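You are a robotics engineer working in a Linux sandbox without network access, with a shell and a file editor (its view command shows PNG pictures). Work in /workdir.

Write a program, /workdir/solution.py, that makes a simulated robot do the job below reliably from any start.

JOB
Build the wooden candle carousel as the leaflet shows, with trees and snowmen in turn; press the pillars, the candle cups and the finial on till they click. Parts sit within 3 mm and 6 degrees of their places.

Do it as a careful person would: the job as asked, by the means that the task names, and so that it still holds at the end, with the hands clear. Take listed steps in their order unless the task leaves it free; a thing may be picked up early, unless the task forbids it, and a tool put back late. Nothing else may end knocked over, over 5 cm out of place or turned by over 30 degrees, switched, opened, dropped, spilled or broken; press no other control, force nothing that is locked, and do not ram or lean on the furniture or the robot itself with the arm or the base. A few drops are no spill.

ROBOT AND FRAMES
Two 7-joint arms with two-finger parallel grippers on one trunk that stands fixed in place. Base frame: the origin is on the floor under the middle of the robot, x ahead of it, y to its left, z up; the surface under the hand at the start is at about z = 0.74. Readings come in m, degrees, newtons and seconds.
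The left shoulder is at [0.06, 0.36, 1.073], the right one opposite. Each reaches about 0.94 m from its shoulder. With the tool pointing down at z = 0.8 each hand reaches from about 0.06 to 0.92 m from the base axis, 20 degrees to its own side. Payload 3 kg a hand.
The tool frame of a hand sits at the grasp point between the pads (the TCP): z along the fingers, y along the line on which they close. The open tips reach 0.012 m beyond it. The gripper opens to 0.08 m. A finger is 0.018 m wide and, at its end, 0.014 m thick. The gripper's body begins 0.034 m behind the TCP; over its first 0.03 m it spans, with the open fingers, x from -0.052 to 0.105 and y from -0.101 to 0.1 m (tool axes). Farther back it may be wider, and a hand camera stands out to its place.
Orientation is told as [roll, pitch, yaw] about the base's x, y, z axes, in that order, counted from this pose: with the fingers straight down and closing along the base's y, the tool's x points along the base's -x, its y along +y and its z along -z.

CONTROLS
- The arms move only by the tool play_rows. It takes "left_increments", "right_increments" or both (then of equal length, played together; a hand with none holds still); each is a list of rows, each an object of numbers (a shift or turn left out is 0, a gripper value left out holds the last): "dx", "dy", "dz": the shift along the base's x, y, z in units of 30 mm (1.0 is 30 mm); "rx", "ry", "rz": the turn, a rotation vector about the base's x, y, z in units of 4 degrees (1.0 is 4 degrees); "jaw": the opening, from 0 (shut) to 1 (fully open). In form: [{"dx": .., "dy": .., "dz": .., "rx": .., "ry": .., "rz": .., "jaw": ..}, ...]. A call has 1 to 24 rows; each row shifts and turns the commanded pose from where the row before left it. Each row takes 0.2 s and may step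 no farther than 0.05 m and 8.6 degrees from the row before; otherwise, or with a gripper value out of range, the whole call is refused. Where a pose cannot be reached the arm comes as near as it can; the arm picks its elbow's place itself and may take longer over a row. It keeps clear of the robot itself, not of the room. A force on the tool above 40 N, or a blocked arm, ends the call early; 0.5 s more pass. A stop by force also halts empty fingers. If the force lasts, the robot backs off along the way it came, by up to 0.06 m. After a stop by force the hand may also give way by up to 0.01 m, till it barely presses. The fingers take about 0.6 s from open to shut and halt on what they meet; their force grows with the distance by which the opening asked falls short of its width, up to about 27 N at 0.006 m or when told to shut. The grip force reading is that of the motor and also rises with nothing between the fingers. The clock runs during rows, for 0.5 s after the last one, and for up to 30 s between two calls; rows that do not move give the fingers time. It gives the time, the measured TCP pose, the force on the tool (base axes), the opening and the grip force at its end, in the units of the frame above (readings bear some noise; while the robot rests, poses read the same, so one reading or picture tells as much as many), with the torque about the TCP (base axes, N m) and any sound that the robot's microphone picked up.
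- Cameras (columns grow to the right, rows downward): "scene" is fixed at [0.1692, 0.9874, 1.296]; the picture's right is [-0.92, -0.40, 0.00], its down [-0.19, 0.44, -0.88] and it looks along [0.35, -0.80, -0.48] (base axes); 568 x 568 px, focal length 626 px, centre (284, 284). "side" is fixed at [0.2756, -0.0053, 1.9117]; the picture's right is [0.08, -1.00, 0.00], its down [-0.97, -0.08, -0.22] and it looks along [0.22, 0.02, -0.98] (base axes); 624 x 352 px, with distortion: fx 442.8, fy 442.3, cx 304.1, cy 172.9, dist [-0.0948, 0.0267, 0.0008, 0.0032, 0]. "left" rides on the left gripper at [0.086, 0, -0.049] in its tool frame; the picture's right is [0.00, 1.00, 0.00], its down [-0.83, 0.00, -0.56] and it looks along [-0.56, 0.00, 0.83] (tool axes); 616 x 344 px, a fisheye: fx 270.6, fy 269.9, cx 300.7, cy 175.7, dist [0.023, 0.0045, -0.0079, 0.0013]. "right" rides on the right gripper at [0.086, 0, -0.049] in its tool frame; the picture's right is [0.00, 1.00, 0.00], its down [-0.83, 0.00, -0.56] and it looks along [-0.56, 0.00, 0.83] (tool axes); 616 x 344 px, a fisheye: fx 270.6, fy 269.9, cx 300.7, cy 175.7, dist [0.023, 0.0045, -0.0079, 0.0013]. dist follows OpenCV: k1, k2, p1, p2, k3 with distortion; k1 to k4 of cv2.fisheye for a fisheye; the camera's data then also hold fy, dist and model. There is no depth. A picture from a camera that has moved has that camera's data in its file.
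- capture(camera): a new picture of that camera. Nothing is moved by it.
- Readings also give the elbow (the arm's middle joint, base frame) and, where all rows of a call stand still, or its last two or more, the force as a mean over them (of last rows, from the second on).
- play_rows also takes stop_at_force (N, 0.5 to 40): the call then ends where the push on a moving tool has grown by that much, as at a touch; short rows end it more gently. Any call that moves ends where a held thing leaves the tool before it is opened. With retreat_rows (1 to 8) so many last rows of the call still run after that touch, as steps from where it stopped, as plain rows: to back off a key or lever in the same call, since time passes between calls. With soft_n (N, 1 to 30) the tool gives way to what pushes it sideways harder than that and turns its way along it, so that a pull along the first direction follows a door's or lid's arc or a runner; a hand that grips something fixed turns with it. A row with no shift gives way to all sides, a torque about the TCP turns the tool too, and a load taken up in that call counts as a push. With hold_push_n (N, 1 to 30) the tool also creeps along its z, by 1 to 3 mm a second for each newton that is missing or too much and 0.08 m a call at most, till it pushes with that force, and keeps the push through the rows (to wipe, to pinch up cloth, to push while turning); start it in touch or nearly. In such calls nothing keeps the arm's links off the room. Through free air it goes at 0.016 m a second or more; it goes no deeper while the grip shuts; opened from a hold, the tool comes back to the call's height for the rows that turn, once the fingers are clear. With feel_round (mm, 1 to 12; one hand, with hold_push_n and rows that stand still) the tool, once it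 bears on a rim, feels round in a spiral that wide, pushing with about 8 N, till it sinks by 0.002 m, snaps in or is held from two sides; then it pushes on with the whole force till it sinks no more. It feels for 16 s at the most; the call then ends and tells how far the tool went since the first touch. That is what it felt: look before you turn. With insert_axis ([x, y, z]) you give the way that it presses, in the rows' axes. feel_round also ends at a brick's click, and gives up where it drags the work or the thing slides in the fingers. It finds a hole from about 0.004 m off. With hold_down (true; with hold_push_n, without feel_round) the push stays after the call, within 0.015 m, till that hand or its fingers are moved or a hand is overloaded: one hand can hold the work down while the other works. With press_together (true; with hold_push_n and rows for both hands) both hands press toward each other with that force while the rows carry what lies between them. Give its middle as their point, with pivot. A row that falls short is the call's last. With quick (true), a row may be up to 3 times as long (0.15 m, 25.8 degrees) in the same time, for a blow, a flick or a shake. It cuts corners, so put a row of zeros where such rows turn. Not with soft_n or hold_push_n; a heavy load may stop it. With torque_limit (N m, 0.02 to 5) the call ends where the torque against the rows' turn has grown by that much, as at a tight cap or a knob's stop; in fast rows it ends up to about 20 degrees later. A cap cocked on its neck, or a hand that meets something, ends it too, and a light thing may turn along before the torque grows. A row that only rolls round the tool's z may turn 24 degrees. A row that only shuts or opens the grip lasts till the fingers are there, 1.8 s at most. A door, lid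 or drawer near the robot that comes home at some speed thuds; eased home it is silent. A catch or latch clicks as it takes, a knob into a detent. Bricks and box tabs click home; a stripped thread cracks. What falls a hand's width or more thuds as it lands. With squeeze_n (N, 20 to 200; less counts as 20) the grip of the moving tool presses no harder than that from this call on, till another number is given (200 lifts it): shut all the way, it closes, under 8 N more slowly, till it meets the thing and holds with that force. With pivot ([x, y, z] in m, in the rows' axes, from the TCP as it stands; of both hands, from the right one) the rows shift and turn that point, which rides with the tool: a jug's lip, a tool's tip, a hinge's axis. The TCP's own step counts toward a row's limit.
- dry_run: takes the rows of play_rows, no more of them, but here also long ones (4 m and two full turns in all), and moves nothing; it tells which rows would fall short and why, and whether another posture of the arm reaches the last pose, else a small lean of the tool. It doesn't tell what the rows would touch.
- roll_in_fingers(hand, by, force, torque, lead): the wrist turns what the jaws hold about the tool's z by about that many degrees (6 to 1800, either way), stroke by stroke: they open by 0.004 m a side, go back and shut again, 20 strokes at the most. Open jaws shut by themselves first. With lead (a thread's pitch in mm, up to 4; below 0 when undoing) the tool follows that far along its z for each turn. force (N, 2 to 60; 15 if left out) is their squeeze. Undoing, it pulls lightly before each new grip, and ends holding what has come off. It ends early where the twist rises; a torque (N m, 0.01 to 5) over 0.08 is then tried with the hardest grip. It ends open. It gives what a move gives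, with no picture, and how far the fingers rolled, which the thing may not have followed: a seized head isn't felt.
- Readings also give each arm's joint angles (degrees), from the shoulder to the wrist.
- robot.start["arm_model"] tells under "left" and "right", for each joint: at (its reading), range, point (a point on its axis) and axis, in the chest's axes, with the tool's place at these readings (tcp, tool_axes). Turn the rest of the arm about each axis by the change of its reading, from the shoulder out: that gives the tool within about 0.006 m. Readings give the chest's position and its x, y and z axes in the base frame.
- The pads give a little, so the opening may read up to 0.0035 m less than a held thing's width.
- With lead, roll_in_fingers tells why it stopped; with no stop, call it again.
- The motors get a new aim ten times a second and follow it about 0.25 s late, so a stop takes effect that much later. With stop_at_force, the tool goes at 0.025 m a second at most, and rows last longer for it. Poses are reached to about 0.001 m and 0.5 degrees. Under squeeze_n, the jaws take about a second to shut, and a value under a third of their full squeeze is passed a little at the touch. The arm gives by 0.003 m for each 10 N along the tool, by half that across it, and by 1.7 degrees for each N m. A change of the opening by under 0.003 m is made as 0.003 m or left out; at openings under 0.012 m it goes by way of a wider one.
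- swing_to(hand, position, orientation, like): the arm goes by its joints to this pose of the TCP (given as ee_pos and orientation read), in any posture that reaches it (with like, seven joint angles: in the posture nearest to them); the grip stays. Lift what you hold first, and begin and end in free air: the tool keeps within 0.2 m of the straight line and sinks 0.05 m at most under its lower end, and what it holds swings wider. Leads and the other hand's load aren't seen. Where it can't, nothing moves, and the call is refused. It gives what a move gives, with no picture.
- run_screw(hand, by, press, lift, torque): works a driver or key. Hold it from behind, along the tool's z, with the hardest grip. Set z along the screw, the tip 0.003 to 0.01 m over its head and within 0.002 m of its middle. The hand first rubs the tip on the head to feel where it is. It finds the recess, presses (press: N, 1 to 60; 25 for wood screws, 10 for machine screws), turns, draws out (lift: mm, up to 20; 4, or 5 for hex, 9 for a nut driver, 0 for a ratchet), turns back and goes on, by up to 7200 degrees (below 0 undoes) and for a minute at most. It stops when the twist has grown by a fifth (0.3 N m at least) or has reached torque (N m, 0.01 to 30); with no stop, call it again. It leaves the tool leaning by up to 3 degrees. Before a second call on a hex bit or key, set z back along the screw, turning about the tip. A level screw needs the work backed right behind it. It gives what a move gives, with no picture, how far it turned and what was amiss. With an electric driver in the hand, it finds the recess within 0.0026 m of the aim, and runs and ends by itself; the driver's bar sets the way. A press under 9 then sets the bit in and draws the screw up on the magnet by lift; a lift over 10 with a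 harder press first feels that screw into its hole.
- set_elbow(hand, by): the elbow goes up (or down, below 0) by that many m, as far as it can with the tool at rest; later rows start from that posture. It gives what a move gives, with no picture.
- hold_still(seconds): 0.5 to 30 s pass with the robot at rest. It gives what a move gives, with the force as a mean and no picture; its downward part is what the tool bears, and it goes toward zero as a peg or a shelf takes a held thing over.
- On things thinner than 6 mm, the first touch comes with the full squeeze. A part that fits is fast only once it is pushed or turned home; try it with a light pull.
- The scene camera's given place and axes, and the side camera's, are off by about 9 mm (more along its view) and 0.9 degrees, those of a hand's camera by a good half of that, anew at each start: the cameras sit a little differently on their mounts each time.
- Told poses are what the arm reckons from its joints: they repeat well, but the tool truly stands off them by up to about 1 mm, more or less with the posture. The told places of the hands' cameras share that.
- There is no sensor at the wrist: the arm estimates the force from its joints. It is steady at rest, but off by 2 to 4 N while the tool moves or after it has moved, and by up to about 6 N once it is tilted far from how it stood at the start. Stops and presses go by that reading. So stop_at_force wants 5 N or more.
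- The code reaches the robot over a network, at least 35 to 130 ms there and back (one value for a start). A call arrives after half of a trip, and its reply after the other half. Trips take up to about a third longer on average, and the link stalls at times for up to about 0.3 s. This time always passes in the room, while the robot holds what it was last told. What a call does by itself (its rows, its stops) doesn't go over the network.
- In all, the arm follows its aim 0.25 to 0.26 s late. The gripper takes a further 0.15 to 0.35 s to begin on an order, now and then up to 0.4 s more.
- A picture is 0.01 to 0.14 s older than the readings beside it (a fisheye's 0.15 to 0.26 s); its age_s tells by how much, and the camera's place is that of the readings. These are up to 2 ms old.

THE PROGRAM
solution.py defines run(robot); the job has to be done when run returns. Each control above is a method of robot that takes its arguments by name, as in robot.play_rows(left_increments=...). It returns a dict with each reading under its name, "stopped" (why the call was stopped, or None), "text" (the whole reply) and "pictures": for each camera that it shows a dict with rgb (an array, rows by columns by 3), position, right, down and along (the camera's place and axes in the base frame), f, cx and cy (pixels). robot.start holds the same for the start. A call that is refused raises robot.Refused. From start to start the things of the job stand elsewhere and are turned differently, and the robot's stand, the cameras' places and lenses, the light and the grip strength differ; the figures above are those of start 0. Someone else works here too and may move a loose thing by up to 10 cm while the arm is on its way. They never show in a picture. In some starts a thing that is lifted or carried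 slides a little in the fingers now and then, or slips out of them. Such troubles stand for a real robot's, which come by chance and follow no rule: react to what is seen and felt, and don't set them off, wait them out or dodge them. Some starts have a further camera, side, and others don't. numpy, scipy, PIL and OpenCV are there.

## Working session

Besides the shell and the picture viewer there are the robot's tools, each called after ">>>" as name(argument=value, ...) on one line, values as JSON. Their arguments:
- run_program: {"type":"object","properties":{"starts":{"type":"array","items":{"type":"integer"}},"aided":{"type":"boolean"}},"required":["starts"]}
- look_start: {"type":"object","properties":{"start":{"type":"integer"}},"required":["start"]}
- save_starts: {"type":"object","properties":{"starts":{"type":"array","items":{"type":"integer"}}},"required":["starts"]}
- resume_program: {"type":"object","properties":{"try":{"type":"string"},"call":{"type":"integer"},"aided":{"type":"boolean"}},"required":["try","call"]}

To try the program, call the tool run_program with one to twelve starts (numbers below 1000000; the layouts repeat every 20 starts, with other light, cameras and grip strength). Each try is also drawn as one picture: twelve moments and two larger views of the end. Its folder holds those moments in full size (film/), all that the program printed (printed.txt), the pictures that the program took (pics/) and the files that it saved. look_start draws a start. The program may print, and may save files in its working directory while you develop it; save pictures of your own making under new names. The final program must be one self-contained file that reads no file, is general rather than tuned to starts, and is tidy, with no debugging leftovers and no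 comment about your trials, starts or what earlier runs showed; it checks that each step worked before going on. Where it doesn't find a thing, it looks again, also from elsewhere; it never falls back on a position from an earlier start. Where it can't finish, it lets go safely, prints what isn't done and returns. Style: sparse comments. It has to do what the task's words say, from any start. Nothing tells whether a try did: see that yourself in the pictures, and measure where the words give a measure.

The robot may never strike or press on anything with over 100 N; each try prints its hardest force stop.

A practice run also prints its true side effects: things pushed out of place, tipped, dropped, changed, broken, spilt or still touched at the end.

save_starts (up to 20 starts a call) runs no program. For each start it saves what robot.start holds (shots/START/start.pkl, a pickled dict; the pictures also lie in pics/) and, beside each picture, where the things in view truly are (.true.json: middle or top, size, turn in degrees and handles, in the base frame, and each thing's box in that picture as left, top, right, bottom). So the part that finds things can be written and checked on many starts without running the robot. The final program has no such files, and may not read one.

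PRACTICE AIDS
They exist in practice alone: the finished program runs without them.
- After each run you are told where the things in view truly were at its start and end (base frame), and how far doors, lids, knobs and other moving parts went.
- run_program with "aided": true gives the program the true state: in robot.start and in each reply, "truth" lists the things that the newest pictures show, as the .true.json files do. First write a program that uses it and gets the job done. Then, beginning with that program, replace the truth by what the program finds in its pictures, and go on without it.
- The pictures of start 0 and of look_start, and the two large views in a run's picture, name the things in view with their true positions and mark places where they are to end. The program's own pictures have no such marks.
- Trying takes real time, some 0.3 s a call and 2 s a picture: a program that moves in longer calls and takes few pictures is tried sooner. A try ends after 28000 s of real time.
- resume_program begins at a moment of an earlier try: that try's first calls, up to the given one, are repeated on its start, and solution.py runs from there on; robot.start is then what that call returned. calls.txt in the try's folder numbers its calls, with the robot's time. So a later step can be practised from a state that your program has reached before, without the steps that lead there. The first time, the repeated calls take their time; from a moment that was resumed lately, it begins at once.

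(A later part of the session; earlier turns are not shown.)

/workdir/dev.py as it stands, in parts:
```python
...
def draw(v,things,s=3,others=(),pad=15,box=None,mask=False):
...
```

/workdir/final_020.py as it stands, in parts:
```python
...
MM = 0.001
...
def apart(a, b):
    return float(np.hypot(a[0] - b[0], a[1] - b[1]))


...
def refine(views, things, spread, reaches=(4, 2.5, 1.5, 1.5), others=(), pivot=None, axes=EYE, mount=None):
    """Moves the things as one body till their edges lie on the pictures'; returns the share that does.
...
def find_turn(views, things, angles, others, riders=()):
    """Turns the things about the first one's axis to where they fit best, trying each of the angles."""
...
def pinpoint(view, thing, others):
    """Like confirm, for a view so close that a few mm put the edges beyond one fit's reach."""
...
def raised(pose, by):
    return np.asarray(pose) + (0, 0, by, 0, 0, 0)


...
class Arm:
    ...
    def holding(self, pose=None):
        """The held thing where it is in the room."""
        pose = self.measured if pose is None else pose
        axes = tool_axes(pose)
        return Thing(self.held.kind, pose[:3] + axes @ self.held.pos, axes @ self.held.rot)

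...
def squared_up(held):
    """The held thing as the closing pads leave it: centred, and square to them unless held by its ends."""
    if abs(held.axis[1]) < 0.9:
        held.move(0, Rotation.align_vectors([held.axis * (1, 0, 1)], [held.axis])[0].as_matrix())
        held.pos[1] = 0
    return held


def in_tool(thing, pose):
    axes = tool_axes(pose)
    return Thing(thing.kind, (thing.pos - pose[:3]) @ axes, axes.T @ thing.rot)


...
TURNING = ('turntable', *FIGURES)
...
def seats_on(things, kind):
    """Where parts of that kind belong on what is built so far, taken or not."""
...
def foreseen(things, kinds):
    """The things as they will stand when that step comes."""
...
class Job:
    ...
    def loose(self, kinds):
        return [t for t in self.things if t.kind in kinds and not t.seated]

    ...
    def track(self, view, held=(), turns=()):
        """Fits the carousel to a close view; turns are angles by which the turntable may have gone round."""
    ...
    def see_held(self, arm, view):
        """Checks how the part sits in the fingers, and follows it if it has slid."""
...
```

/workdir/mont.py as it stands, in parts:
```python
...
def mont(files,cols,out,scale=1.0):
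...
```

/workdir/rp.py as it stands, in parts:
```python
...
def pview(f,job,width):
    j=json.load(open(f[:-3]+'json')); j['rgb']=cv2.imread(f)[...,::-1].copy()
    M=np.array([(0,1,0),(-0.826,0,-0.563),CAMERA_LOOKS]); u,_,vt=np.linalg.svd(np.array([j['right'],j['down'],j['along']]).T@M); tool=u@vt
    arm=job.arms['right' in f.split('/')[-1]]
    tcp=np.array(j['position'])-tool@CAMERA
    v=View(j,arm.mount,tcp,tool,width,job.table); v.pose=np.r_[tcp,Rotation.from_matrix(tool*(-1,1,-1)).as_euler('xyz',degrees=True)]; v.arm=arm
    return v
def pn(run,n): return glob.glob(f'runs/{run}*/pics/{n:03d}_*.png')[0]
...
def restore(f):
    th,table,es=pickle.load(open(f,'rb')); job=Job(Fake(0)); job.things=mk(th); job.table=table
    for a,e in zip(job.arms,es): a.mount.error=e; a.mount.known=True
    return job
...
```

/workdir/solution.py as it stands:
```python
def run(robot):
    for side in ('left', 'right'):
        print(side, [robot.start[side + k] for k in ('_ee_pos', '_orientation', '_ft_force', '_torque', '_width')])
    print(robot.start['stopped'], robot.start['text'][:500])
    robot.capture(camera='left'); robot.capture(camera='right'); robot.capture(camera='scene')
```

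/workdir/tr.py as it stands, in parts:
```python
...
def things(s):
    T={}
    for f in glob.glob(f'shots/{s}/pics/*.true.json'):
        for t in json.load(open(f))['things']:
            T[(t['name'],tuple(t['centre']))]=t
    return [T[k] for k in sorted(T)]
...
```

```bash
cd /workdir; cp final_020.py solution.py; cat > t32.py <<'EOF'
from rp import *
run='020_start412'; job=restore('job_412.pkl'); arm=job.arms[1]
base=job.things[0]; job.things=foreseen(job.things,('candle',))
v=pview(pn(run,741),job,0.036); print(refine([v],[t for t in job.built if t.kind not in TURNING],(2,2,.5,0,0,2),(10,6,4,2,1.5)),fmt(base))
riders=[t for t in job.built if t.kind in TURNING]; find_turn([v],riders,range(0,180,9),[t for t in job.built if t not in riders])
v=pview(pn(run,748),job,0.028); part=min(job.loose(['candle']),key=lambda t:apart(t.pos,v.tcp)); print(pinpoint(v,part,[]),fmt(part)); job.things.remove(part)
v=pview(pn(run,753),job,0.013); pose=raised(v.pose,-0.02); print(fmt(pose))
arm.held=squared_up(in_tool(part,pose)); arm.gripped=0.013; ims=[]
for n in (753,757,759):
    v=pview(pn(run,n),job,0.013); arm.pose=v.pose; arm.reading=dict(right_ee_pos=v.pose[:3],right_orientation=v.pose[3:],right_width=0.013)
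    job.see_held(arm,v); print(fmt(v.pose),fmt(arm.holding()),arm.held.pos/MM)
    if n>753: job.track(v,[arm.holding()]); print(fmt(min(seats_on(job.things,'candle'),key=lambda s:apart(s.pos,v.tcp))))
    ims.append(draw(v,[arm.holding(),*job.built],3,box=(230,100,390,330)))
mont(ims,3,'v/a.jpg')
EOF
python3 t32.py; awk '$2>1360 && $2<1440 {printf "%s:%s:%s ", $1,$2,substr($4,1,4)}' runs/020_start412/calls.txt
```

```text
0.705945945945946 <base 514.4 224.9 742.5 tip0.0 0.3 S>
0.0 turn 52.60 [0.36 0.31 0.34 0.32 0.32 0.60 0.70 0.67 0.33 0.28 0.33 0.31 0.34 0.32 0.32 0.60 0.70 0.67 0.33 0.28] <turntable 514.0 225.0 767.6 tip0.0 100.5>
0.7693186800895666 <candle 591.4 -62.8 748.8 tip0.0 0.0>
[592.4 -61.7 797.7|0.0 -7.9 -35.9]
0.0 held candle 0.78 [-0.14 -0.23 -0.03]
0.0 slid 0.86 [1.90 0.16 -14.62] [-1.18 8.40 -0.52]
[592.4 -61.7 817.7|0.0 -7.9 -35.9] <candle 587.6 -59.1 754.7 tip8.5 -28.3> [14.0108 -0.8118 61.6393]
0.0 held candle 0.67 [-0.20 -0.07 -0.23]
0.0 slid 0.90 [-4.21 -0.18 -0.12] [0.45 -8.58 -0.30]
[426.2 225.5 879.7|-0.2 -7.9 0.3] <candle 426.1 224.8 817.1 tip0.9 103.1> [ 8.737  -0.5213 61.9764]
0.0 track 0.76 <base 515.8 225.5 742.6 tip0.0 0.3 S>
<candle 427.8 225.1 778.9 tip0.0 0.0>
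0.0 held candle 0.83 [-0.54 0.07 0.10]
[428.8 225.0 844.9|0.1 -8.3 0.3] <candle 428.6 224.6 782.4 tip0.6 125.7> [ 9.2574 -0.4555 61.8093]
0.0 track 0.84 <base 516.0 225.2 742.6 tip0.0 0.2 S>
<candle 428.0 225.0 778.9 tip0.0 0.0>
701:1361.8:play 702:1362.9:set_ 703:1362.9:capt 704:1365.8:play 705:1365.9:capt 706:1367.5:play 707:1369.4:play 708:1370.3:play 709:1372.5:play 710:1373.6:play 711:1376.1:play 712:1377.0:play 713:1379.5:play 714:1380.5:play 715:1383.1:play 716:1384.0:play 717:1386.4:play 718:1387.3:play 719:1389.7:play 720:1390.7:play 721:1392.9:play 722:1393.9:play 723:1396.5:play 724:1397.5:play 725:1399.9:play 726:1400.8:play 727:1403.5:play 728:1404.5:play 729:1407.0:play 730:1408.0:play 731:1411.0:play 732:1411.9:play 733:1412.7:play 734:1414.6:play 735:1420.3:play 736:1421.8:set_ 737:1424.0:play 738:1425.0:play 739:1427.1:play 740:1429.5:play 741:1430.3:set_ 742:1434.5:play 743:1434.5:capt 744:1438.2:play 745:1438.2:capt 
```

View /workdir/v/a.jpg

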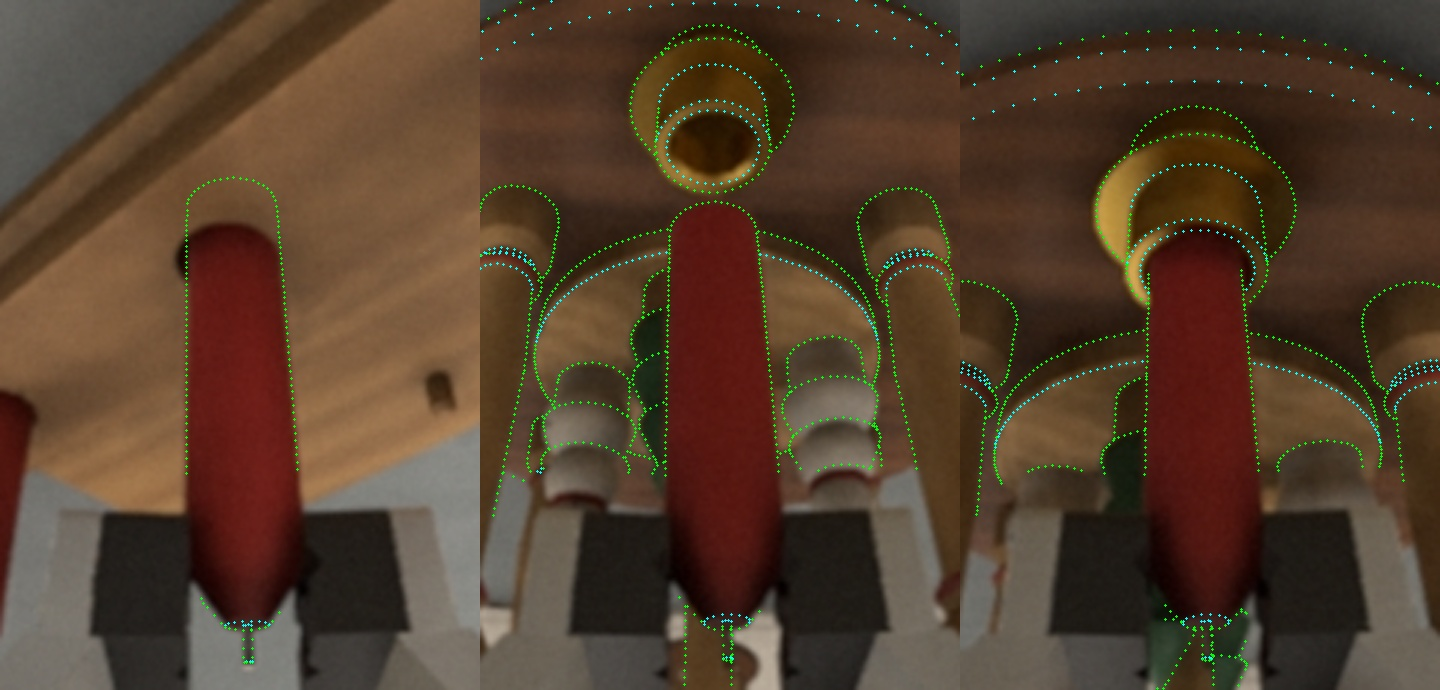

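```bash
cd /workdir && cmp solution.py final_020.py && echo same && wc -l solution.py && ls && sed -n 1,400p src/f_job.py
```

```text
same
1976 solution.py
_all.py
build.py
cal7.pkl
cal7_left.npy
cal7_right.npy
cam.py
colsamples.pkl
crop.py
dev.py
devnote.py
dropcfg.py
drops.py
ed.py
ends.py
final_017.py
final_020.py
fresh.py
job_412.pkl
lg.py
lint.py
m1.py
m2.py
m3.py
m4.py
mkres.py
mont.py
mounts6.pkl
o1.txt
o2.txt
off.py
pics
probe.py
pv.py
pz.py
res.py
rp.py
runs
shots
solution.py
src
src_008
src_009
src_011
src_015
src_017
src_020
start0
sv.py
t1.py
t10.py
t11.py
t12.py
t13.py
t14.py
t15.py
t16.py
t17.py
t18.py
t19.py
t2.py
t20.py
t21.py
t22.py
t23.py
t24.py
t25.py
t26.py
t27.py
t28.py
t29.py
t3.py
t30.py
t31.py
t32.py
t4.py
t5.py
t6.py
t7.py
t8.py
t9.py
tb.py
tr.py
v
world100.pkl
world101.pkl
world102.pkl
world103.pkl
world104.pkl
world105.pkl
world106.pkl
world107.pkl
world108.pkl
world109.pkl
world110.pkl
world111.pkl
world112.pkl
world113.pkl
world114.pkl
world115.pkl
world116.pkl
world117.pkl
world118.pkl
world119.pkl
world128.pkl
world130.pkl
xlib.py
# ---------------------------------------------------------------- the job

FIGURES = ('tree', 'snowman')
STEPS = [('turntable',), FIGURES, ('pillar',), ('cup',), ('candle',), ('frame',), ('fan',), ('finial',)]
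SEARCH_ORDER = ('base', 'leaflet', 'rack', 'turntable', 'fan', 'frame', 'pillar', 'cup', 'candle', *FIGURES, 'finial')
TURNING = ('turntable', *FIGURES)
WHOLE_TABLE = ((0.2, -0.62), (1.0, 0.8))
# Camera x, y, yaw and pitch for the views over the table.
OUTLOOKS = {
    'left': [(0.35, 0.55, 0, 15), (0.62, 0.58, -80, 5), (0.58, 0.38, 0, 25), (0.58, 0.15, 70, 15),
             (0.36, 0.2, 0, 10)],
    'right': [(0.35, -0.38, 0, 10), (0.62, -0.42, 80, 5), (0.58, -0.2, 0, 25), (0.6, -0.02, -70, 15),
              (0.36, -0.08, 0, 10)],
}
# Sideways tries (mm, ahead and across the hand) for a part that doesn't go on.
FEELS = [(0, 0), (1.2, 0), (-1.2, 0), (2.4, 0), (-2.4, 0), (0, 1.2), (0, -1.2), (1.5, 1.4), (-1.5, -1.4), (1.5, -1.4),
         (-1.5, 1.4), (3.6, 0), (-3.6, 0)]
PRESSES = (18, 27, 34)


def seats_on(things, kind):
    """Where parts of that kind belong on what is built so far, taken or not."""
    built = [t for t in things if t.seated and kind in PARTS]
    parent = {'candle': 'cup', 'tree': 'turntable', 'snowman': 'turntable', 'fan': 'turntable', 'finial': 'fan'}
    points = {'turntable': [(0, 0, BASE_TOP + 3)], 'pillar': ring(PILLAR_RING, BASE_TOP, 4, 45),
              'cup': ring(CUP_RING, BASE_TOP, 4), 'candle': [(0, 0, 15)], 'frame': [(0, 0, BASE_TOP + SHOULDER)],
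              'fan': [(0, 0, 147)], 'finial': [(0, 0, 34.2)]}.get(kind, ring(FIGURE_RING, DISC_TOP, 4))
    seats = [Thing(kind, p, t.rot @ spin(45)) for t in built if t.kind == parent.get(kind, 'base')
             for p in t.world(np.array(points) * MM)]
    if kind in FIGURES:
        figures = [t for t in built if t.kind in FIGURES]
        seats = [s for s in seats if all((0.02 < apart(s.pos, f.pos) < 0.055) == (f.kind != kind) for f in figures)]
    return seats


def settle(thing, things):
    """Counts a part that is found standing on a seat as seated there."""
    for seat in seats_on(things, thing.kind) if thing.tip < 4 else ():
        if np.linalg.norm(thing.pos - seat.pos) < 3 * MM:
            thing.pos, thing.rot = seat.pos, spin(thing.yaw)
            thing.seated = thing.sure = True
    return thing.seated


def foreseen(things, kinds):
    """The things as they will stand when that step comes."""
    earlier = sum(STEPS[:STEPS.index(kinds)], ())
    things = [t for t in things if t.kind not in earlier]
    for kind in earlier:
        for seat in seats_on(things, kind):
            seat.seated = True
            things.append(seat)
    return things


def turned(things, degrees):
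    """The things with the turntable and its load turned."""
    axis = next(t for t in things if t.kind == 'turntable').pos
    copies = [t.copy() if t.seated and t.kind in TURNING else t for t in things]
    for copy, thing in zip(copies, things):
        if copy is not thing:
            copy.move(0, spin(degrees), axis)
            copy.seated, copy.fast = True, thing.fast
    return copies


class Job:
    def __init__(self, robot):
        self.arms = [Arm(robot, 'left'), Arm(robot, 'right')]
        self.table = 0.741
        self.things, self.refuted = [], []
        self.overviews = {}
        self.area = self.home = None

    # What is where

    def one(self, kind):
        return next(t for t in self.things if t.kind == kind)

    @property
    def built(self):
        return [t for t in self.things if t.seated]

    @property
    def rotors(self):
        """What can go round by itself: the fan, and the turntable with its figures."""
        return [group for kinds in (('fan',), TURNING) if (group := [t for t in self.built if t.kind in kinds])]

    def loose(self, kinds):
        return [t for t in self.things if t.kind in kinds and not t.seated]

    def free_seats(self, kinds, things=None):
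        things = things or self.things
        return [s for kind in kinds for s in seats_on(things, kind)
                if not any(t.seated and t.kind == kind and apart(t.pos, s.pos) < 0.01 for t in things)]

    def undone(self, kinds):
        done = [t for t in self.things if t.kind in kinds and t.seated and (t.fast or not PARTS[t.kind].clicks)]
        return sum(SHAPES[kind].count for kind in kinds) - len(done)

    # Getting about

    def make_way(self, arm):
        for other in self.arms:
            if other is not arm and apart(other.pose, other.park) > 0.02:
                self.park(other)
        arm.raise_elbow()
        if arm.swivel > 50 and not arm.held:
            self.park(arm)

    def travel(self, arm, pose, jaw=None, pace=0.04):
        self.make_way(arm)
        self.go(arm, pose, jaw, pace)

    def go(self, arm, pose, jaw=None, pace=0.04):
        route = arm.route(arm.pose, pose, Relief(self.things, self.table), max(arm.width, jaw or 0), arm.held)
        if route is None:
            raise Trouble(f'the {arm.side} arm finds no way')
        arm.move(route, pace, jaw=jaw, settle=2)
        arm.raise_elbow()

    def park(self, arm):
        arm.raise_elbow()
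        self.go(arm, arm.park)
        if arm.swivel > 30:
            arm.untwist()

    def look(self, arm):
        return arm.look(self.table)

    def close_views(self, arm, target, count, distance):
        """Views of the target from several sides."""
        relief, views = Relief(self.things, self.table), []
        middle = arm.azimuth(np.r_[target, 0, 0, 0][None])[0] - 45 * arm.sign
        for k, yaw in enumerate(middle + np.linspace(-115, 115, count)):
            poses = grid_of_poses((-10, 25, 10, 34) if k % 2 else (25, 10, -10, 34), [yaw])
            axes = tool_axes(poses)
            poses[:, :3] = target - axes @ (CAMERA + CAMERA_LOOKS * distance)
            points = poses[:, None, :3] + np.vstack([BODY_POINTS, finger_points(0.06)]) @ axes.transpose(0, 2, 1)
            poses[:, 2] += np.maximum(relief.lift(points, 16) + 0.025, 0)
            for pose in poses[arm.ease(poses, relief) > 25]:
                self.make_way(arm)
                if arm.route(arm.pose, pose, relief, max(arm.width, 0.06)) is not None:
                    self.go(arm, pose, 0.06)
                    views.append(self.look(arm))
                    break
        return views

    # Finding things

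    def survey(self, attempt):
        """Looks over the whole table, from other places at each attempt, and finds everything afresh."""
        shift = heading(140 * attempt) * 0.04 * bool(attempt)
        for arm in sorted(self.arms, key=lambda a: -apart(a.pose, a.park)):
            self.overviews[arm] = []
            for x, y, yaw, pitch in OUTLOOKS[arm.side]:
                self.travel(arm, camera_pose(shift * (x > 0.4, 1, 0) + (x, y, 1.15), yaw, pitch), 0.08)
                self.overviews[arm].append(self.look(arm))
            if not arm.mount.known:
                self.place_camera(arm, self.overviews[arm])
        self.locate()
        if self.area is None:
            self.calibrate()
            self.things = self.things[:1]
            self.locate()
            self.home = self.things[0].copy()
            self.area = cv2.convexHull(np.float32([t.middle[:2] for t in self.things if t.kind != 'leaflet']))
        self.make_sure()

    def place_camera(self, arm, views):
        places = grid(0.008).reshape(-1, 3) + UP * self.table
        base = Thing('base', places[likeness(views, SHAPES['base'], places, EYE).argmax()])
        refine(views, [base], (10, 10, 2, 0, 0, 0), (12, 8, 5, 3, 2), mount=arm.mount)
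        arm.mount.known = True
        for view in views:
            view.mask_fingers()
        best_yaw(views, base)
        share = refine(views, [base], (3, 3, 2, 0, 0, 2), (3, 2, 1.5), mount=arm.mount)
        note('place_camera', arm.side, share, base, arm.mount.error / MM)
        if share < 0.5:
            arm.mount = Mount()
            raise Trouble('the base is not in sight')

    def calibrate(self):
        """Fits each hand camera's true place to far and close views of the base."""
        base, levels = self.one('base'), []
        for arm in self.arms[::-1]:
            views = self.overviews[arm] + self.close_views(arm, base.pos + UP * 0.02, 5, 0.2)
            before = arm.mount.error.copy()
            share = refine(views, [base], (3, 3, 2, 0, 0, 2), (7, 5, 3, 2, 1.5, 1.5),
                           [t for t in self.things if t is not base], mount=arm.mount)
            note('calibrate', arm.side, len(views), share, base, arm.mount.error / MM)
            if share < 0.7:
                arm.mount.error = before
                raise Trouble('the base is not where it was')
            levels.append(base.pos[2])
        self.table = float(np.mean(levels))

    def guesses(self, views, kind, others, chosen):
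        """Lists of new poses to try for a kind, the likeliest first."""
        if kind in ('pillar', 'candle'):
            around = grid(2 * MM, (-0.012, -0.012), (0.013, 0.013)).reshape(-1, 3)
            yield [Thing(kind, slot + around[likeness(views, SHAPES[kind], slot + around, EYE).argmax()])
                   for t in others if t.kind == 'rack' for slot in t.world(RACK_SLOTS)]
        rests = PARTS[kind].rests if kind in PARTS else []
        relief = Relief(others, self.table)
        for rest in (rests, [(0, 0)]) if kind == 'finial' else ([(0, 0)], rests):
            yield [t for t in candidates(views, kind, relief, rest, WHOLE_TABLE) if not overlaps(t, others)]
        relief = Relief(others + [t for score, t in chosen if score > 0.5], self.table)
        for t in others if kind in PARTS else ():
            if t.shape.radius > 0.04 and t.kind != 'leaflet' and (t.kind == 'base' or not t.seated):
                yield tumbled(views, kind, relief, square(t.pos, t.shape.radius + SHAPES[kind].height / 2 + 0.02))

    def doubts(self, thing):
        return sum(t.kind == thing.kind and apart(t.middle, thing.middle) < 0.008 and t.axis @ thing.axis > 0.9
                   for t in self.refuted)

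    def find(self, views, kind, found, built):
        chosen, count = [], SHAPES[kind].count
        others = found + [t for t in built if t.kind != kind and t not in found]
        pool = [(confirm(views, t.copy(), others, 2) + 0.4 + t.fast, t) for t in built if t.kind == kind]
        for seat, angle in itertools.product(seats_on(found, kind), (0, 15, 30) if kind == 'fan' else (0,)):
            thing = Thing(kind, seat.pos, seat.rot @ spin(angle))
            score = confirm(views, thing, others, 4)
            if score > 0.5 and settle(thing, found):
                pool.append((score + 0.1, thing))
        for old in self.loose([kind]):
            thing = old.copy()
            score = confirm(views, thing, others, 4)
            thing.sure = old.sure and score > 0.4 and apart(thing.middle, old.middle) < 5 * MM
            if score > 0.5:
                settle(thing, found)
            pool.append((score + 0.15 * (thing.sure - self.doubts(thing)), thing))
        for guesses in itertools.chain([[]], self.guesses(views, kind, others, chosen)):
            for thing in guesses:
                score = confirm(views, thing, others, 5) - 0.15 * self.doubts(thing)
                thing.sure = thing.upright and score > 0.5
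                pool.append((score - 0.1 * (kind == 'cup' and not thing.upright), thing))
            chosen.clear()
            for score, thing in sorted(pool, key=lambda p: -p[0]):
                if len(chosen) < count and not any(clashes(thing, t) for _, t in chosen):
                    chosen.append((score, thing))
            if len(chosen) == count and chosen[-1][0] > (0.8 if kind == 'finial' else 0.55):
                break
        note('found', kind, [x for c in chosen for x in c])
        return [thing for score, thing in chosen if score > 0.25]

    def locate(self):
        views = sum(self.overviews.values(), [])
        if not self.things or refine(views, self.built, (2, 2, 0.5, 0, 0, 0.5), (5, 3, 2, 1.5)) < 0.6:
            for base in self.find(views, 'base', [], []):
                base.seated = True
                self.things = self.things or [base]
                for thing in self.built[::-1]:
                    thing.move(base.pos - self.things[0].pos)
        if not self.things:
            raise Trouble('the base is not in sight')
        riders = sum(self.rotors, [])
        fixed = [t for t in self.built if t not in riders]
        find_turn(views, fixed, likely_turns(views, fixed[0], fixed[1:]), [], riders)
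        for rotor in self.rotors:
            find_turn(views, rotor, likely_turns(views, rotor[0], rotor[1:]), [t for t in self.built if t not in rotor])
        found = self.things[:1]
        for kind in SEARCH_ORDER[1:]:
            found += self.find(views, kind, found, self.built)
        self.things = found

    def missing(self):
        return [kind for kind in SEARCH_ORDER if sum(t.kind == kind for t in self.things) < SHAPES[kind].count]

    def make_sure(self):
        """Looks closely at the parts that lie or show badly, and for those that are missing."""
        for thing in [t for t in self.loose(PARTS) if not t.sure]:
            if not self.examine(thing.kind, thing.middle, thing.shape.height / 2 + thing.shape.radius + 0.02, thing):
                self.refuted.append(thing)
        for place in [t for t in self.things if t.kind in ('base', 'rack')]:
            for kind in [kind for kind in self.missing() if kind in PARTS][:2]:
                self.examine(kind, place.pos + UP * 0.03, 0.16)
        if self.missing():
            raise Trouble('not found: ' + ', '.join(self.missing()))

    def examine(self, kind, target, size, guess=None):
        """Searches close views of a place for a part, however it lies."""
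        arm = min(self.arms, key=lambda a: apart(a.shoulder, target))
        views = self.close_views(arm, target, 5 if size > 0.1 else 4, max(0.2, 1.6 * size))
        if len(views) < 3:
            views += sum(self.overviews.values(), [])
        others, area = [t for t in self.things if t is not guess], square(target, size)
        relief, guesses = Relief(others, self.table), []
        if guess:
            for rests in [(0, 0)], PARTS[kind].rests:
                guesses += candidates(views, kind, relief, rests, area)[:6]
            guesses.append(resting(kind, guess.middle, self.table))
            guesses = [t for t in guesses if not overlaps(t, others)] + [guess.copy()]
        guesses += tumbled(views, kind, relief, area)[:8]
        guesses += [seat for seat in seats_on(others, kind) if apart(seat.pos, target) < size]

        def rate(thing):
            score = confirm(views, thing, others, 5) - 0.1 * self.doubts(thing)
            return score + 0.08 * thing.upright + 0.05 * (thing.standing and not PARTS[kind].rests)

        rated = [(rate(t), t) for t in guesses]
        for _, thing in sorted(rated, key=lambda r: -r[0])[:2] if kind == 'pillar' else ():
            twin = Thing(kind, thing.world(UP * SHOULDER * MM), thing.rot * (1, -1, -1))
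            rated.append((rate(twin), twin))
        rated = [(score, t) for score, t in rated if not any(o.kind == kind and clashes(t, o) for o in others)]
        score, thing = max(rated, key=lambda r: r[0], default=(0, None))
        note('examined', len(views), guess, [x for r in sorted(rated, key=lambda r: -r[0])[:3] for x in r])
        self.things = others
        if score > 0.5:
            settle(thing, others)
        if score > 0.35:
            thing.sure = True
            self.things.append(thing)
        return score > 0.35

    def track(self, view, held=(), turns=()):
        """Fits the carousel to a close view; turns are angles by which the turntable may have gone round."""
        others = [t for t in self.things if not t.seated] + list(held)
        share = refine([view], self.built, (2, 2, 0.5, 0, 0, 1), (6, 4, 2.5, 1.5, 1.5), others)
        for rotor in self.rotors[:1] if turns or share < 0.7 else ():
            find_turn([view], rotor, turns or (0, -9, 9, -18, 18), others + [t for t in self.built if t not in rotor])
        if share < 0.7:
            share = refine([view], self.built, (2, 2, 0.5, 0, 0, 2), (10, 6, 4, 2.5, 1.5, 1.5), others)
        note('track', share, self.things[0])
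        if share < 0.45:
            raise Trouble('the carousel is not where it was')

    def see_held(self, arm, view):
        """Checks how the part sits in the fingers, and follows it if it has slid."""
        part, across = arm.holding(), view.tool[:, 1]
        axes = np.c_[np.cross(across, part.axis), across, part.axis]
        spins = 3 * bool(part.shape.period)
        loosened = arm.width < 0.65 * arm.gripped
        if len(visible_edges(view, [part], self.things)) < 0.5 * len(visible_edges(view, [part], [])) and not loosened:
            return
        end_on = part.kind == 'finial' and abs(part.axis @ unit(view.tcp - view.eye)) > 0.95
        leans = (0, -22, 22) if end_on else (0, -10, 10, -22, 22)

        def fit(spread, reaches, up=0, lean=0, twist=0):
            thing = part.copy()
            rot = turn(across * np.radians(lean)) @ turn(part.axis * np.radians(twist))
            thing.move(part.axis * up * MM, rot, view.tcp)
            share = refine([view], [thing], spread, reaches, self.things, view.tcp, axes)
            return share - 0.3 * np.linalg.norm(thing.axis - part.axis), thing

        share, thing = fit((0.4, 0.3, 0.3, 0.4, 0.5, spins), (4, 2.5, 1.5, 1.5))
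        note('held', part.kind, share, axes.T @ (thing.pos - part.pos) / MM)
        for slides, enough in (((0, -6), 0.88), ((-12, -18, -24), 0.6)):
            if share < enough or loosened:
                starts = itertools.product(slides, leans, (0, -15, 15) if part.kind == 'fan' else (0,))
                best, slid = max((fit((1.5, 0.4, 2, 1, 0.5 if end_on else 4, spins), (12, 8, 5, 3, 2, 1.5), *start)
                                  for start in starts), key=lambda f: f[0])
                if best > share + 0.08:
                    note('slid', best, axes.T @ (slid.world(part.local(view.tcp)) - view.tcp) / MM, axes.T @ Rotation.from_matrix(slid.rot @ part.rot.T).as_rotvec(degrees=True))
                    share, thing = best, slid
        if share > 0.35:
            arm.held = in_tool(thing, arm.measured)
        if share < 0.45 or loosened:
            raise Trouble(f'the {part.kind} is not in the fingers as it should be')

    def sits(self, view, part, clicked=False):
        """Whether the view shows the part on its seat; if not, it counts as loose."""
        fitted = part.copy()
        share = refine([view], [fitted], (0.7, 0.7, 3, 2, 2, 3 * bool(part.shape.period)), (5, 3, 2, 1.5),
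                       [t for t in self.things if t is not part])
        note('check', part.kind, share, (fitted.pos - part.pos) / MM, fitted.tip, clicked)
        off = fitted.pos - part.pos
        part.seated = part.sure = bool(clicked or share > 0.55 and np.linalg.norm(off) < 4 * MM and off[2] < 2.8 * MM)
        if not part.seated:
            part.pos, part.rot = fitted.pos, fitted.rot
        elif part.shape.period:
            part.rot = spin(fitted.yaw)
        return part.seated

    # Handling parts

    def take(self, move):
        arm, part = move.arm, move.part
        self.travel(arm, raised(move.pick, 0.06), move.opening)
        before = part.copy()
        score = pinpoint(self.look(arm), part, [t for t in self.things if t is not part])
        note('at pick', score, before, part)
        if score < (0.3 if self.doubts(before) else 0.45) or apart(before.middle, part.middle) > 7 * MM:
            self.refuted.append(before)
            part.sure = False
            raise Trouble(f'the {part.kind} is not where it was')
        pick, angle = move.pick.copy(), 0
        if part.kind == 'frame':
            angle = wrap(part.yaw - before.yaw)
        elif abs(part.axis[2]) < 0.9:
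            angle = wrap(bearing(part.axis) - bearing(before.axis))
        pick[:3] = part.middle + spin(angle) @ (pick[:3] - before.middle)
        pick[2] = pick[2] if part.upright else move.pick[2]
        pick[5] += angle
        arm.move([at_height(pick, arm.pose[2]), raised(pick, 0.012)], 0.012)
        pick[:2] += (arm.pose - arm.measured)[:2]
        part.sure = False
        arm.move(pick, 0.003, stop_at_force=8)
        arm.jaws(0)
```

```bash
cd /workdir && sed -n 400,760p src/f_job.py
```

```text
        arm.jaws(0)
        if arm.width < 0.002:
            raise Trouble(f'the {part.kind} was missed')
        arm.held, arm.gripped = squared_up(in_tool(part, arm.measured)), arm.width
        self.things.remove(part)
        arm.move(raised(arm.pose, 0.02), 0.007, settle=1)
        if part.kind == 'fan':
            self.draw_out(arm)
        self.see_held(arm, self.look(arm))

    def draw_out(self, arm):
        """Draws the held part out sideways from under whatever it would catch on the way up."""
        relief, ways = Relief(self.things, self.table), []
        points = np.vstack([arm.holding().envelope(), arm.pose[:3] + BODY_POINTS[::2] @ tool_axes(arm.pose).T])
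        for angle in range(0, 360, 10):
            shifts = np.arange(0, 0.1, 0.004)[:, None] * heading(angle)
            caught = (relief.heights(points + shifts[:, None], 7) > points[:, 2]).sum(1)
            ways += [(caught[:i].sum(), arm.pose + np.r_[shifts[i], 0, 0, 0]) for i in np.flatnonzero(caught == 0)[:1]]
        cost, pose = min((w for w in ways if arm.posture(w[1][None])[0] > 0), key=lambda w: w[0], default=(0, None))
        note('draw out', cost, arm.pose, pose)
        if cost:
            arm.follow(pose, 0.004, settle=1)

    def let_go(self, arm):
        part = arm.holding()
        if part.tip < 10:
            part.rot = spin(part.yaw)
        arm.held = None
        self.things.append(part)
        arm.jaws(max(PARTS[part.kind].opening * MM, arm.width + 0.008))
        arm.move(raised(arm.pose, 0.06), 0.015, settle=1)
        return part

    def set_down(self, arm, place):
        self.travel(arm, raised(place, 0.025), pace=0.03)
        arm.follow(raised(place, -0.001), 0.002, stop_at_force=6)
        part = self.let_go(arm)
        part.pos[2] += self.table - part.envelope()[:, 2].min()

    def relay(self, arm, goal, yaw):
        poses = place_poses(arm.held, goal, [yaw])
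        poses[:, 5] = yaw + wrap(poses[:, 5] - yaw)
        self.set_down(arm, poses[np.abs(poses[:, 5] - yaw).argmin()])

    def put_aside(self, arm):
        """Sets what the hand holds down on a free spot: upright if it can, else as flat as it can."""
        planner, spec, options = Planner([arm], self.things, self.table), PARTS[arm.held.kind], []
        outside = np.vstack([arm.held.envelope(), finger_points(arm.width) + UP * 1.5 * MM])
        for spot in planner.free_spots(arm.held.kind, self.area, arm.pose, 6):
            for rest, yaw in [((0, 0), 0)] + list(itertools.product(spec.rests, range(0, 360, 45))):
                goal = resting(arm.held.kind, spot, self.table, rest, yaw)
                exact = place_poses(arm.held, goal)
                for steepest in (None, (-30, 50), (-16, 24)):
                    poses = exact.copy()
                    poses[:, 4] = np.clip(poses[:, 4], *steepest) if steepest else poses[:, 4]
                    poses[:, 2] = self.table - (tool_axes(poses)[:, 2] @ outside.T).min(1)
                    rated = planner.rate(poses, max(spec.opening * MM, arm.width + 0.008), planner.relief)
                    for cost, pose in zip(*rated.get(arm, ((), ()))):
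                        askew = abs(arm.holding(pose).tip - goal.tip)
                        cost += goal.tip / 20 + abs(pose[5] - arm.pose[5]) / 200 + (askew > 3) * (10 + askew / 5)
                        options.append((cost + 40 * max(0.23 - apart(spot, self.one('base').pos), 0), pose))
        if not options:
            raise Trouble(f'no place for the {arm.held.kind}')
        self.set_down(arm, min(options, key=lambda o: o[0])[1])

    def aim(self, arm, seat, yaw, height):
        """The pose that holds the part at that height over its seat."""
        seat.pos = min(seats_on(self.things, seat.kind), key=lambda s: apart(s.pos, seat.pos)).pos
        if seat.kind == 'frame':
            seat.rot = self.one('base').rot @ spin(45)
        return raised(place_poses(arm.held, seat, [yaw])[0], height)

    def fit(self, arm, seat, yaw):
        """Puts the held part on its seat."""
        spec = PARTS[seat.kind]
        depth = spec.depth * MM
        self.travel(arm, self.aim(arm, seat, yaw, depth + HOVER), pace=0.03)
        for height in (depth + 5 * MM, depth + 2 * MM):
            view = self.look(arm)
            self.see_held(arm, view)
            self.track(view, [arm.holding()], (0, -9, 9) * (seat.kind in FIGURES))
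            pose = self.aim(arm, seat, yaw, height)
            pose[:2] += (arm.holding(arm.pose).pos - arm.holding().pos)[:2]
            arm.move([at_height(pose, arm.pose[2]), pose], 0.008, settle=2)
            note('aimed', seat, (arm.holding().pos - seat.pos) / MM)
        arm.clicked = False
        for ahead, across in FEELS:
            pose = self.aim(arm, seat, yaw, -MM)
            pose[:3] += spin(yaw) @ (ahead, across, 0) * MM
            pose[:2] += (arm.holding(arm.pose).pos - arm.holding().pos)[:2] * (not ahead and not across)
            arm.follow([at_height(pose, arm.pose[2]), pose], 1.5 * MM, stop_at_force=10)
            gap = (arm.holding().pos[2] - self.table) - (seat.pos[2] - self.one('base').pos[2])
            note('pushed', seat.kind, ahead, across, (arm.holding().pos - seat.pos) / MM)
            if gap < 5 * MM:
                break
            arm.move(raised(arm.pose, 2 * MM), 0.002)
        else:
            raise Trouble(f'the {seat.kind} does not go on')
        if spec.clicks:
            self.push_home(arm)
        part = self.let_go(arm)
        self.check_seat(arm, part, seat)

    def push_home(self, arm):
        rest = arm.push
        for force in PRESSES:
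            if not arm.clicked:
                more = max(force - max(arm.push - min(rest, 3), 0), 5)
                arm.follow(raised(arm.pose, -(3 + 0.4 * more) * MM), 0.8 * MM, stop_at_force=more)
        arm.follow(at_height(arm.pose, arm.measured[2]))

    def check_seat(self, arm, part, seat):
        view = self.look(arm)
        self.track(view, turns=(0, -9, 9, -18, 18) * (part.kind in FIGURES))
        part.pos = min(seats_on(self.things, seat.kind), key=lambda s: apart(s.pos, seat.pos)).pos
        part.rot, part.fast = spin(part.yaw), arm.clicked
        if not self.sits(view, part, arm.clicked):
            raise Trouble(f'the {part.kind} does not sit in its place')

    def reach_for(self, poses, opening, without):
        """The arm and pose, of those given, that suit best."""
        planner = Planner(self.arms, [t for t in self.things if t not in without], self.table)
        options = [(cost + 2 * apart(arm.pose, pose), arm, pose)
                   for arm, rated in planner.rate(poses, opening, planner.relief).items() for cost, pose in zip(*rated)]
        if not options:
            raise Trouble('no arm reaches it')
        return min(options, key=lambda o: o[0])[1:]

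    def press(self, part):
        """Presses a part home with the tips of the shut fingers."""
        poses = grid_of_poses((0,), YAWS)
        poses[:, :3] = part.pos + UP * (part.shape.height + 12 * MM)
        arm, pose = self.reach_for(poses, 0, [part])
        self.travel(arm, raised(pose, 0.04), 0.0)
        before, view = part.pos.copy(), self.look(arm)
        self.track(view)
        if not self.sits(view, part):
            raise Trouble(f'the {part.kind} does not sit in its place')
        pose[:3] += part.pos - before
        arm.clicked = False
        arm.move([at_height(pose, arm.pose[2]), raised(pose, 0.008)], 0.008)
        arm.follow(raised(pose, -0.002), 1.5 * MM, stop_at_force=8)
        self.push_home(arm)
        gap = arm.measured[2] - pose[2]
        arm.move(raised(pose, 0.06), 0.015)
        note('press', part, gap / MM, arm.clicked)
        if not arm.clicked and gap > MM:
            raise Trouble(f'the {part.kind} does not click')
        part.fast = True

    def turn_table(self, angle):
        """Turns the turntable by its spindle."""
        table = self.one('turntable')
        poses = grid_of_poses((0,), YAWS)
        poses[:, :3] = table.pos + UP * PARTS['turntable'].heights[0] * MM
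        relief = Relief([t for t in self.things if t is not table], self.table)
        options = []
        for arm in self.arms:
            for pose in arm.unwind(poses):
                sweep = pose + np.outer(np.linspace(0, angle, 7), np.eye(6)[5])
                if relief.room(sweep, 0.03).min() > 4:
                    options.append((min(arm.ease(sweep, relief).min(), 70) - 50 * apart(arm.pose, pose), arm, sweep))
        if not options:
            return
        _, arm, sweep = max(options, key=lambda o: o[0])
        self.travel(arm, raised(sweep[0], 0.05), 0.03)
        before = table.pos.copy()
        self.track(self.look(arm))
        sweep[:, :3] += table.pos - before
        arm.move([at_height(sweep[0], arm.pose[2]), sweep[0]], 0.012)
        arm.jaws(0)
        arm.move(sweep, 0.02, settle=1)
        arm.jaws(0.03)
        self.things = turned(self.things, angle)
        arm.move(raised(arm.pose, 0.05), 0.015, settle=2)
        self.track(self.look(arm), turns=range(-36, 37, 9))

    def slide_base(self, goal):
        """Slides the bare base over the table, held by two of its pegs; False if no arm can."""
        base, poses = self.one('base'), []
        for angle, side in itertools.product(range(0, 360, 90), (-45, 45)):
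            a, b = base.world(np.array([CUP_RING * heading(angle), PILLAR_RING * heading(angle + side)]) * MM)
            poses += [(*(a + b) / 2 + UP * (BASE_TOP + 14) * MM, 0, 0, bearing(b - a) + yaw) for yaw in (-90, 90)]
        turning, options = wrap(goal.yaw - base.yaw), []
        planner = Planner(self.arms, self.things, self.table)
        for arm, rated in planner.rate(np.array(poses), 0.08, planner.relief).items():
            for cost, pose in zip(*rated):
                sweep = np.array([(*base.pos + (goal.pos - base.pos) * t + spin(turning * t) @ (pose[:3] - base.pos),
                                   0, 0, pose[5] + turning * t) for t in np.linspace(0, 1, 7)])
                if planner.without(base).room(sweep, 0.08).min() > 4:
                    options.append((cost - min(arm.ease(sweep, planner.relief).min(), 80) / 10, arm, sweep))
        if not options:
            return False
        _, arm, sweep = min(options, key=lambda o: o[0])
        self.travel(arm, raised(sweep[0], 0.05), 0.08)
        before = base.pos.copy()
        self.track(self.look(arm))
        sweep[:, :3] += base.pos - before
        arm.move([at_height(sweep[0], arm.pose[2]), sweep[0]], 0.005, stop_at_force=8)
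        arm.jaws(0)
        arm.move(sweep, 0.006, settle=2)
        arm.jaws(0.08)
        base.pos, base.rot = goal.pos, goal.rot
        arm.move(raised(arm.pose, 0.05), 0.015, settle=2)
        self.track(self.look(arm))
        return True

    # Choosing and doing the next move

    def far_side(self, base):
        """What placing the cups at the back would cost with the base there."""
        base.seated = True
        things = foreseen([base, self.one('leaflet')], ('cup',))
        planner, cup = Planner(self.arms, things, self.table), resting('cup', base.pos, self.table)
        grips = [in_tool(cup, pose) for pose in pick_poses(cup, self.table) if pose[5] == 0]
        costs = []
        for seat in sorted(seats_on(things, 'cup'), key=lambda s: -s.pos[0])[:2]:
            poses = np.vstack([place_poses(held, seat) for held in grips])
            rated = planner.rate(poses, PARTS['cup'].opening * MM, planner.relief)
            costs.append(min([cost.min() for cost, _ in rated.values()] + [40]))
        return max(costs)

    def handier_places(self):
        """Poses for the base, best first, that bring its far side within reach and stray little from where it stood."""
        base = self.one('base')
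        cost, posts, options = self.far_side(base.copy()), Relief(self.things[1:], self.table).posts, []
        starts = [base] + [self.home] * (apart(base.pos, self.home.pos) > 0.01) if cost > 5 else []
        shifts, angles = (0, 0.02, 0.04, 0.07, 0.1), (0, -14, 14, -26, 26, -45, 45)
        for start, shift, angle in itertools.product(starts, shifts, angles):
            goal = Thing('base', start.pos - (shift, 0, 0), start.rot @ spin(angle))
            way = np.linspace(base.pos, goal.pos, 8)[:, None, :2]
            gaps = (np.linalg.norm(posts[:, :2] - way, axis=2) - posts[:, 2]).min(1) - base.shape.radius
            if gaps.min() >= min(gaps[0], 0.012):
                stray = max(apart(goal.pos, self.home.pos) / 0.045, abs(wrap(goal.yaw - self.home.yaw)) / 28)
                options.append((self.far_side(goal) + 2 + stray + 8 * (stray > 1), goal))
        note('reach', [x for o in sorted(options, key=lambda o: o[0])[:3] for x in o], cost)
        return [goal for total, goal in sorted(options, key=lambda o: o[0]) if total < cost]

    def fetch_early(self):
        """A move to a better spot for a part that the growing carousel would shut in, or None."""
        now = Planner(self.arms, self.things, self.table)
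        for kinds in STEPS[1:]:
            later = Planner(self.arms, foreseen(self.things, kinds), self.table)
            for part in self.loose(kinds):
                cost = min([picks[:, 0].min() for _, picks in later.picks(part).values()] + [40])
                if cost > 5:
                    move = self.first_reachable(now.relays(part, seats_on(later.things, part.kind), self.area, later))
                    move = move or self.first_reachable(now.any_grips(part)[::3])
                    note('early', part, cost, move and now.pinch(move))
                    if move and now.pinch(move) < cost - 3:
                        return move
        return None

    def first_reachable(self, moves):
        for move in moves[:10]:
            arm, others = move.arm, Relief([t for t in self.things if t is not move.part], self.table)
            self.make_way(arm)
            legs = [arm.route(arm.pose, move.pick, others, move.opening)]
            if move.goal:
                above = raised(move.place, PARTS[move.part.kind].depth * MM + HOVER)
                carry = arm.route(move.pick, above, others, move.opening, in_tool(move.part, move.pick))
                legs.append(carry if carry is None else np.vstack([carry, move.place]))
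            if all(leg is not None for leg in legs) and arm.can_follow(*legs):
                return move
        return None

    def make_room(self, kinds, parts):
        """Turns the turntable if that makes the next move much easier."""
        planner, options = Planner(self.arms, self.things, self.table), []
        cost = min([m.cost for m in planner.direct(parts, self.free_seats(kinds))[:1]] + [99])
        for angle in () if cost <= 4 else range(-160, 181, 20) if kinds == FIGURES else (-40, -20, 20, 40):
            planner.suppose(turned(self.things, angle))
            options += [(m.cost + 1.5 + abs(angle) / 180, angle)
                        for m in planner.direct(parts, self.free_seats(kinds, planner.things))[:1]]
        if options and min(options)[0] < cost:
            note('turn options', cost, sorted(options)[:3])
            self.turn_table(min(options)[1])

    def best_move(self, kinds, parts, seats):
        """Straight to a seat if that is easy, else by way of the table."""
        planner = Planner(self.arms, self.things, self.table)
        move = self.first_reachable(planner.direct(parts, seats)) if seats else None
        if seats and (move is None or move.cost > 5):
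            onward = planner
            if kinds == FIGURES:
                onward = Planner(self.arms, [t for t in self.things if not (t.seated and t.kind in kinds)], self.table)
                spots = self.one('turntable').world(ring(FIGURE_RING, DISC_TOP) * MM)
                seats = [Thing(kind, spot) for kind in kinds for spot in spots]
            relays = [m for part in ([move.part] if move else parts)
                      for m in planner.relays(part, seats, self.area, onward)]
            relay = self.first_reachable(sorted(relays, key=lambda m: m.cost))
            if relay is not None and (move is None or relay.cost + 2.5 < move.cost):
                move = relay
        if move is None or not move.part.upright and planner.pinch(move) > 6:
            grips = [m for part in ([move.part] if move else parts) for m in planner.any_grips(part)]
            grip = self.first_reachable(sorted(grips, key=lambda m: m.cost)[::3])
            if grip is not None and (move is None or grip.cost < planner.pinch(move) + 1):
                move = grip
        return move

    def advance(self, kinds):
        unpressed = [t for t in self.things if t.kind in kinds and t.seated and PARTS[t.kind].clicks and not t.fast]
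        strays = [t for t in self.loose(PARTS) if apart(t.middle, self.one('base').pos) < 0.12]
        if unpressed and not strays:
            return self.press(unpressed[0])
        parts = [t for t in strays if t.kind in kinds] or strays or self.loose(kinds)
        if not parts or not self.free_seats(kinds) and not strays:
            raise Trouble('a part is missing')
        move = None
        if not strays and kinds == STEPS[0]:
            if any(map(self.slide_base, self.handier_places())):
                return
            move = self.fetch_early()
        if not strays and kinds[0] in ('tree', 'cup', 'candle'):
            self.make_room(kinds, parts)
        seats = self.free_seats(kinds) if len(strays) < 2 and parts[0].kind in kinds else []
        move = move or self.best_move(kinds, parts, seats)
        if move is None:
            raise Trouble(f'no way to move the {parts[0].kind}')
        note('move', move)
        self.take(move)
        if move.goal is None:
            self.put_aside(move.arm)
        elif move.goal in seats:
            self.fit(move.arm, move.goal, move.place[5])
        else:
            self.relay(move.arm, move.goal, move.place[5])

    def free_hand(self, arm):
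        """Sets down whatever the hand still holds, and lifts the hand."""
        arm.pose = arm.measured
        if arm.held and arm.width > 0.002:
            arm.move(raised(arm.pose, 0.02), 0.005)
            self.put_aside(arm)
        arm.held = None
        if arm.width < 0.024:
            arm.jaws(0.03)
        arm.follow(at_height(arm.pose, max(arm.pose[2], self.table + 0.26)), 0.02)

    def build(self):
        for arm in self.arms:
            arm.follow(at_height(arm.pose, max(arm.pose[2], TRAVEL_HEIGHT)))
        setbacks, in_a_row, lost = 0, 0, True
        while setbacks < 40 and in_a_row < 8:
            try:
                if lost:
                    for arm in self.arms:
                        self.free_hand(arm)
                    self.survey(in_a_row and in_a_row - 1)
                    lost = False
                kinds = next((kinds for kinds in STEPS if self.undone(kinds)), None)
                if kinds is None:
                    return
                note('state', self)
                left = self.undone(kinds)
                self.advance(kinds)
                if self.undone(kinds) < left:
                    in_a_row = 0
                else:
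                    setbacks += 0.5
            except Trouble as trouble:
```

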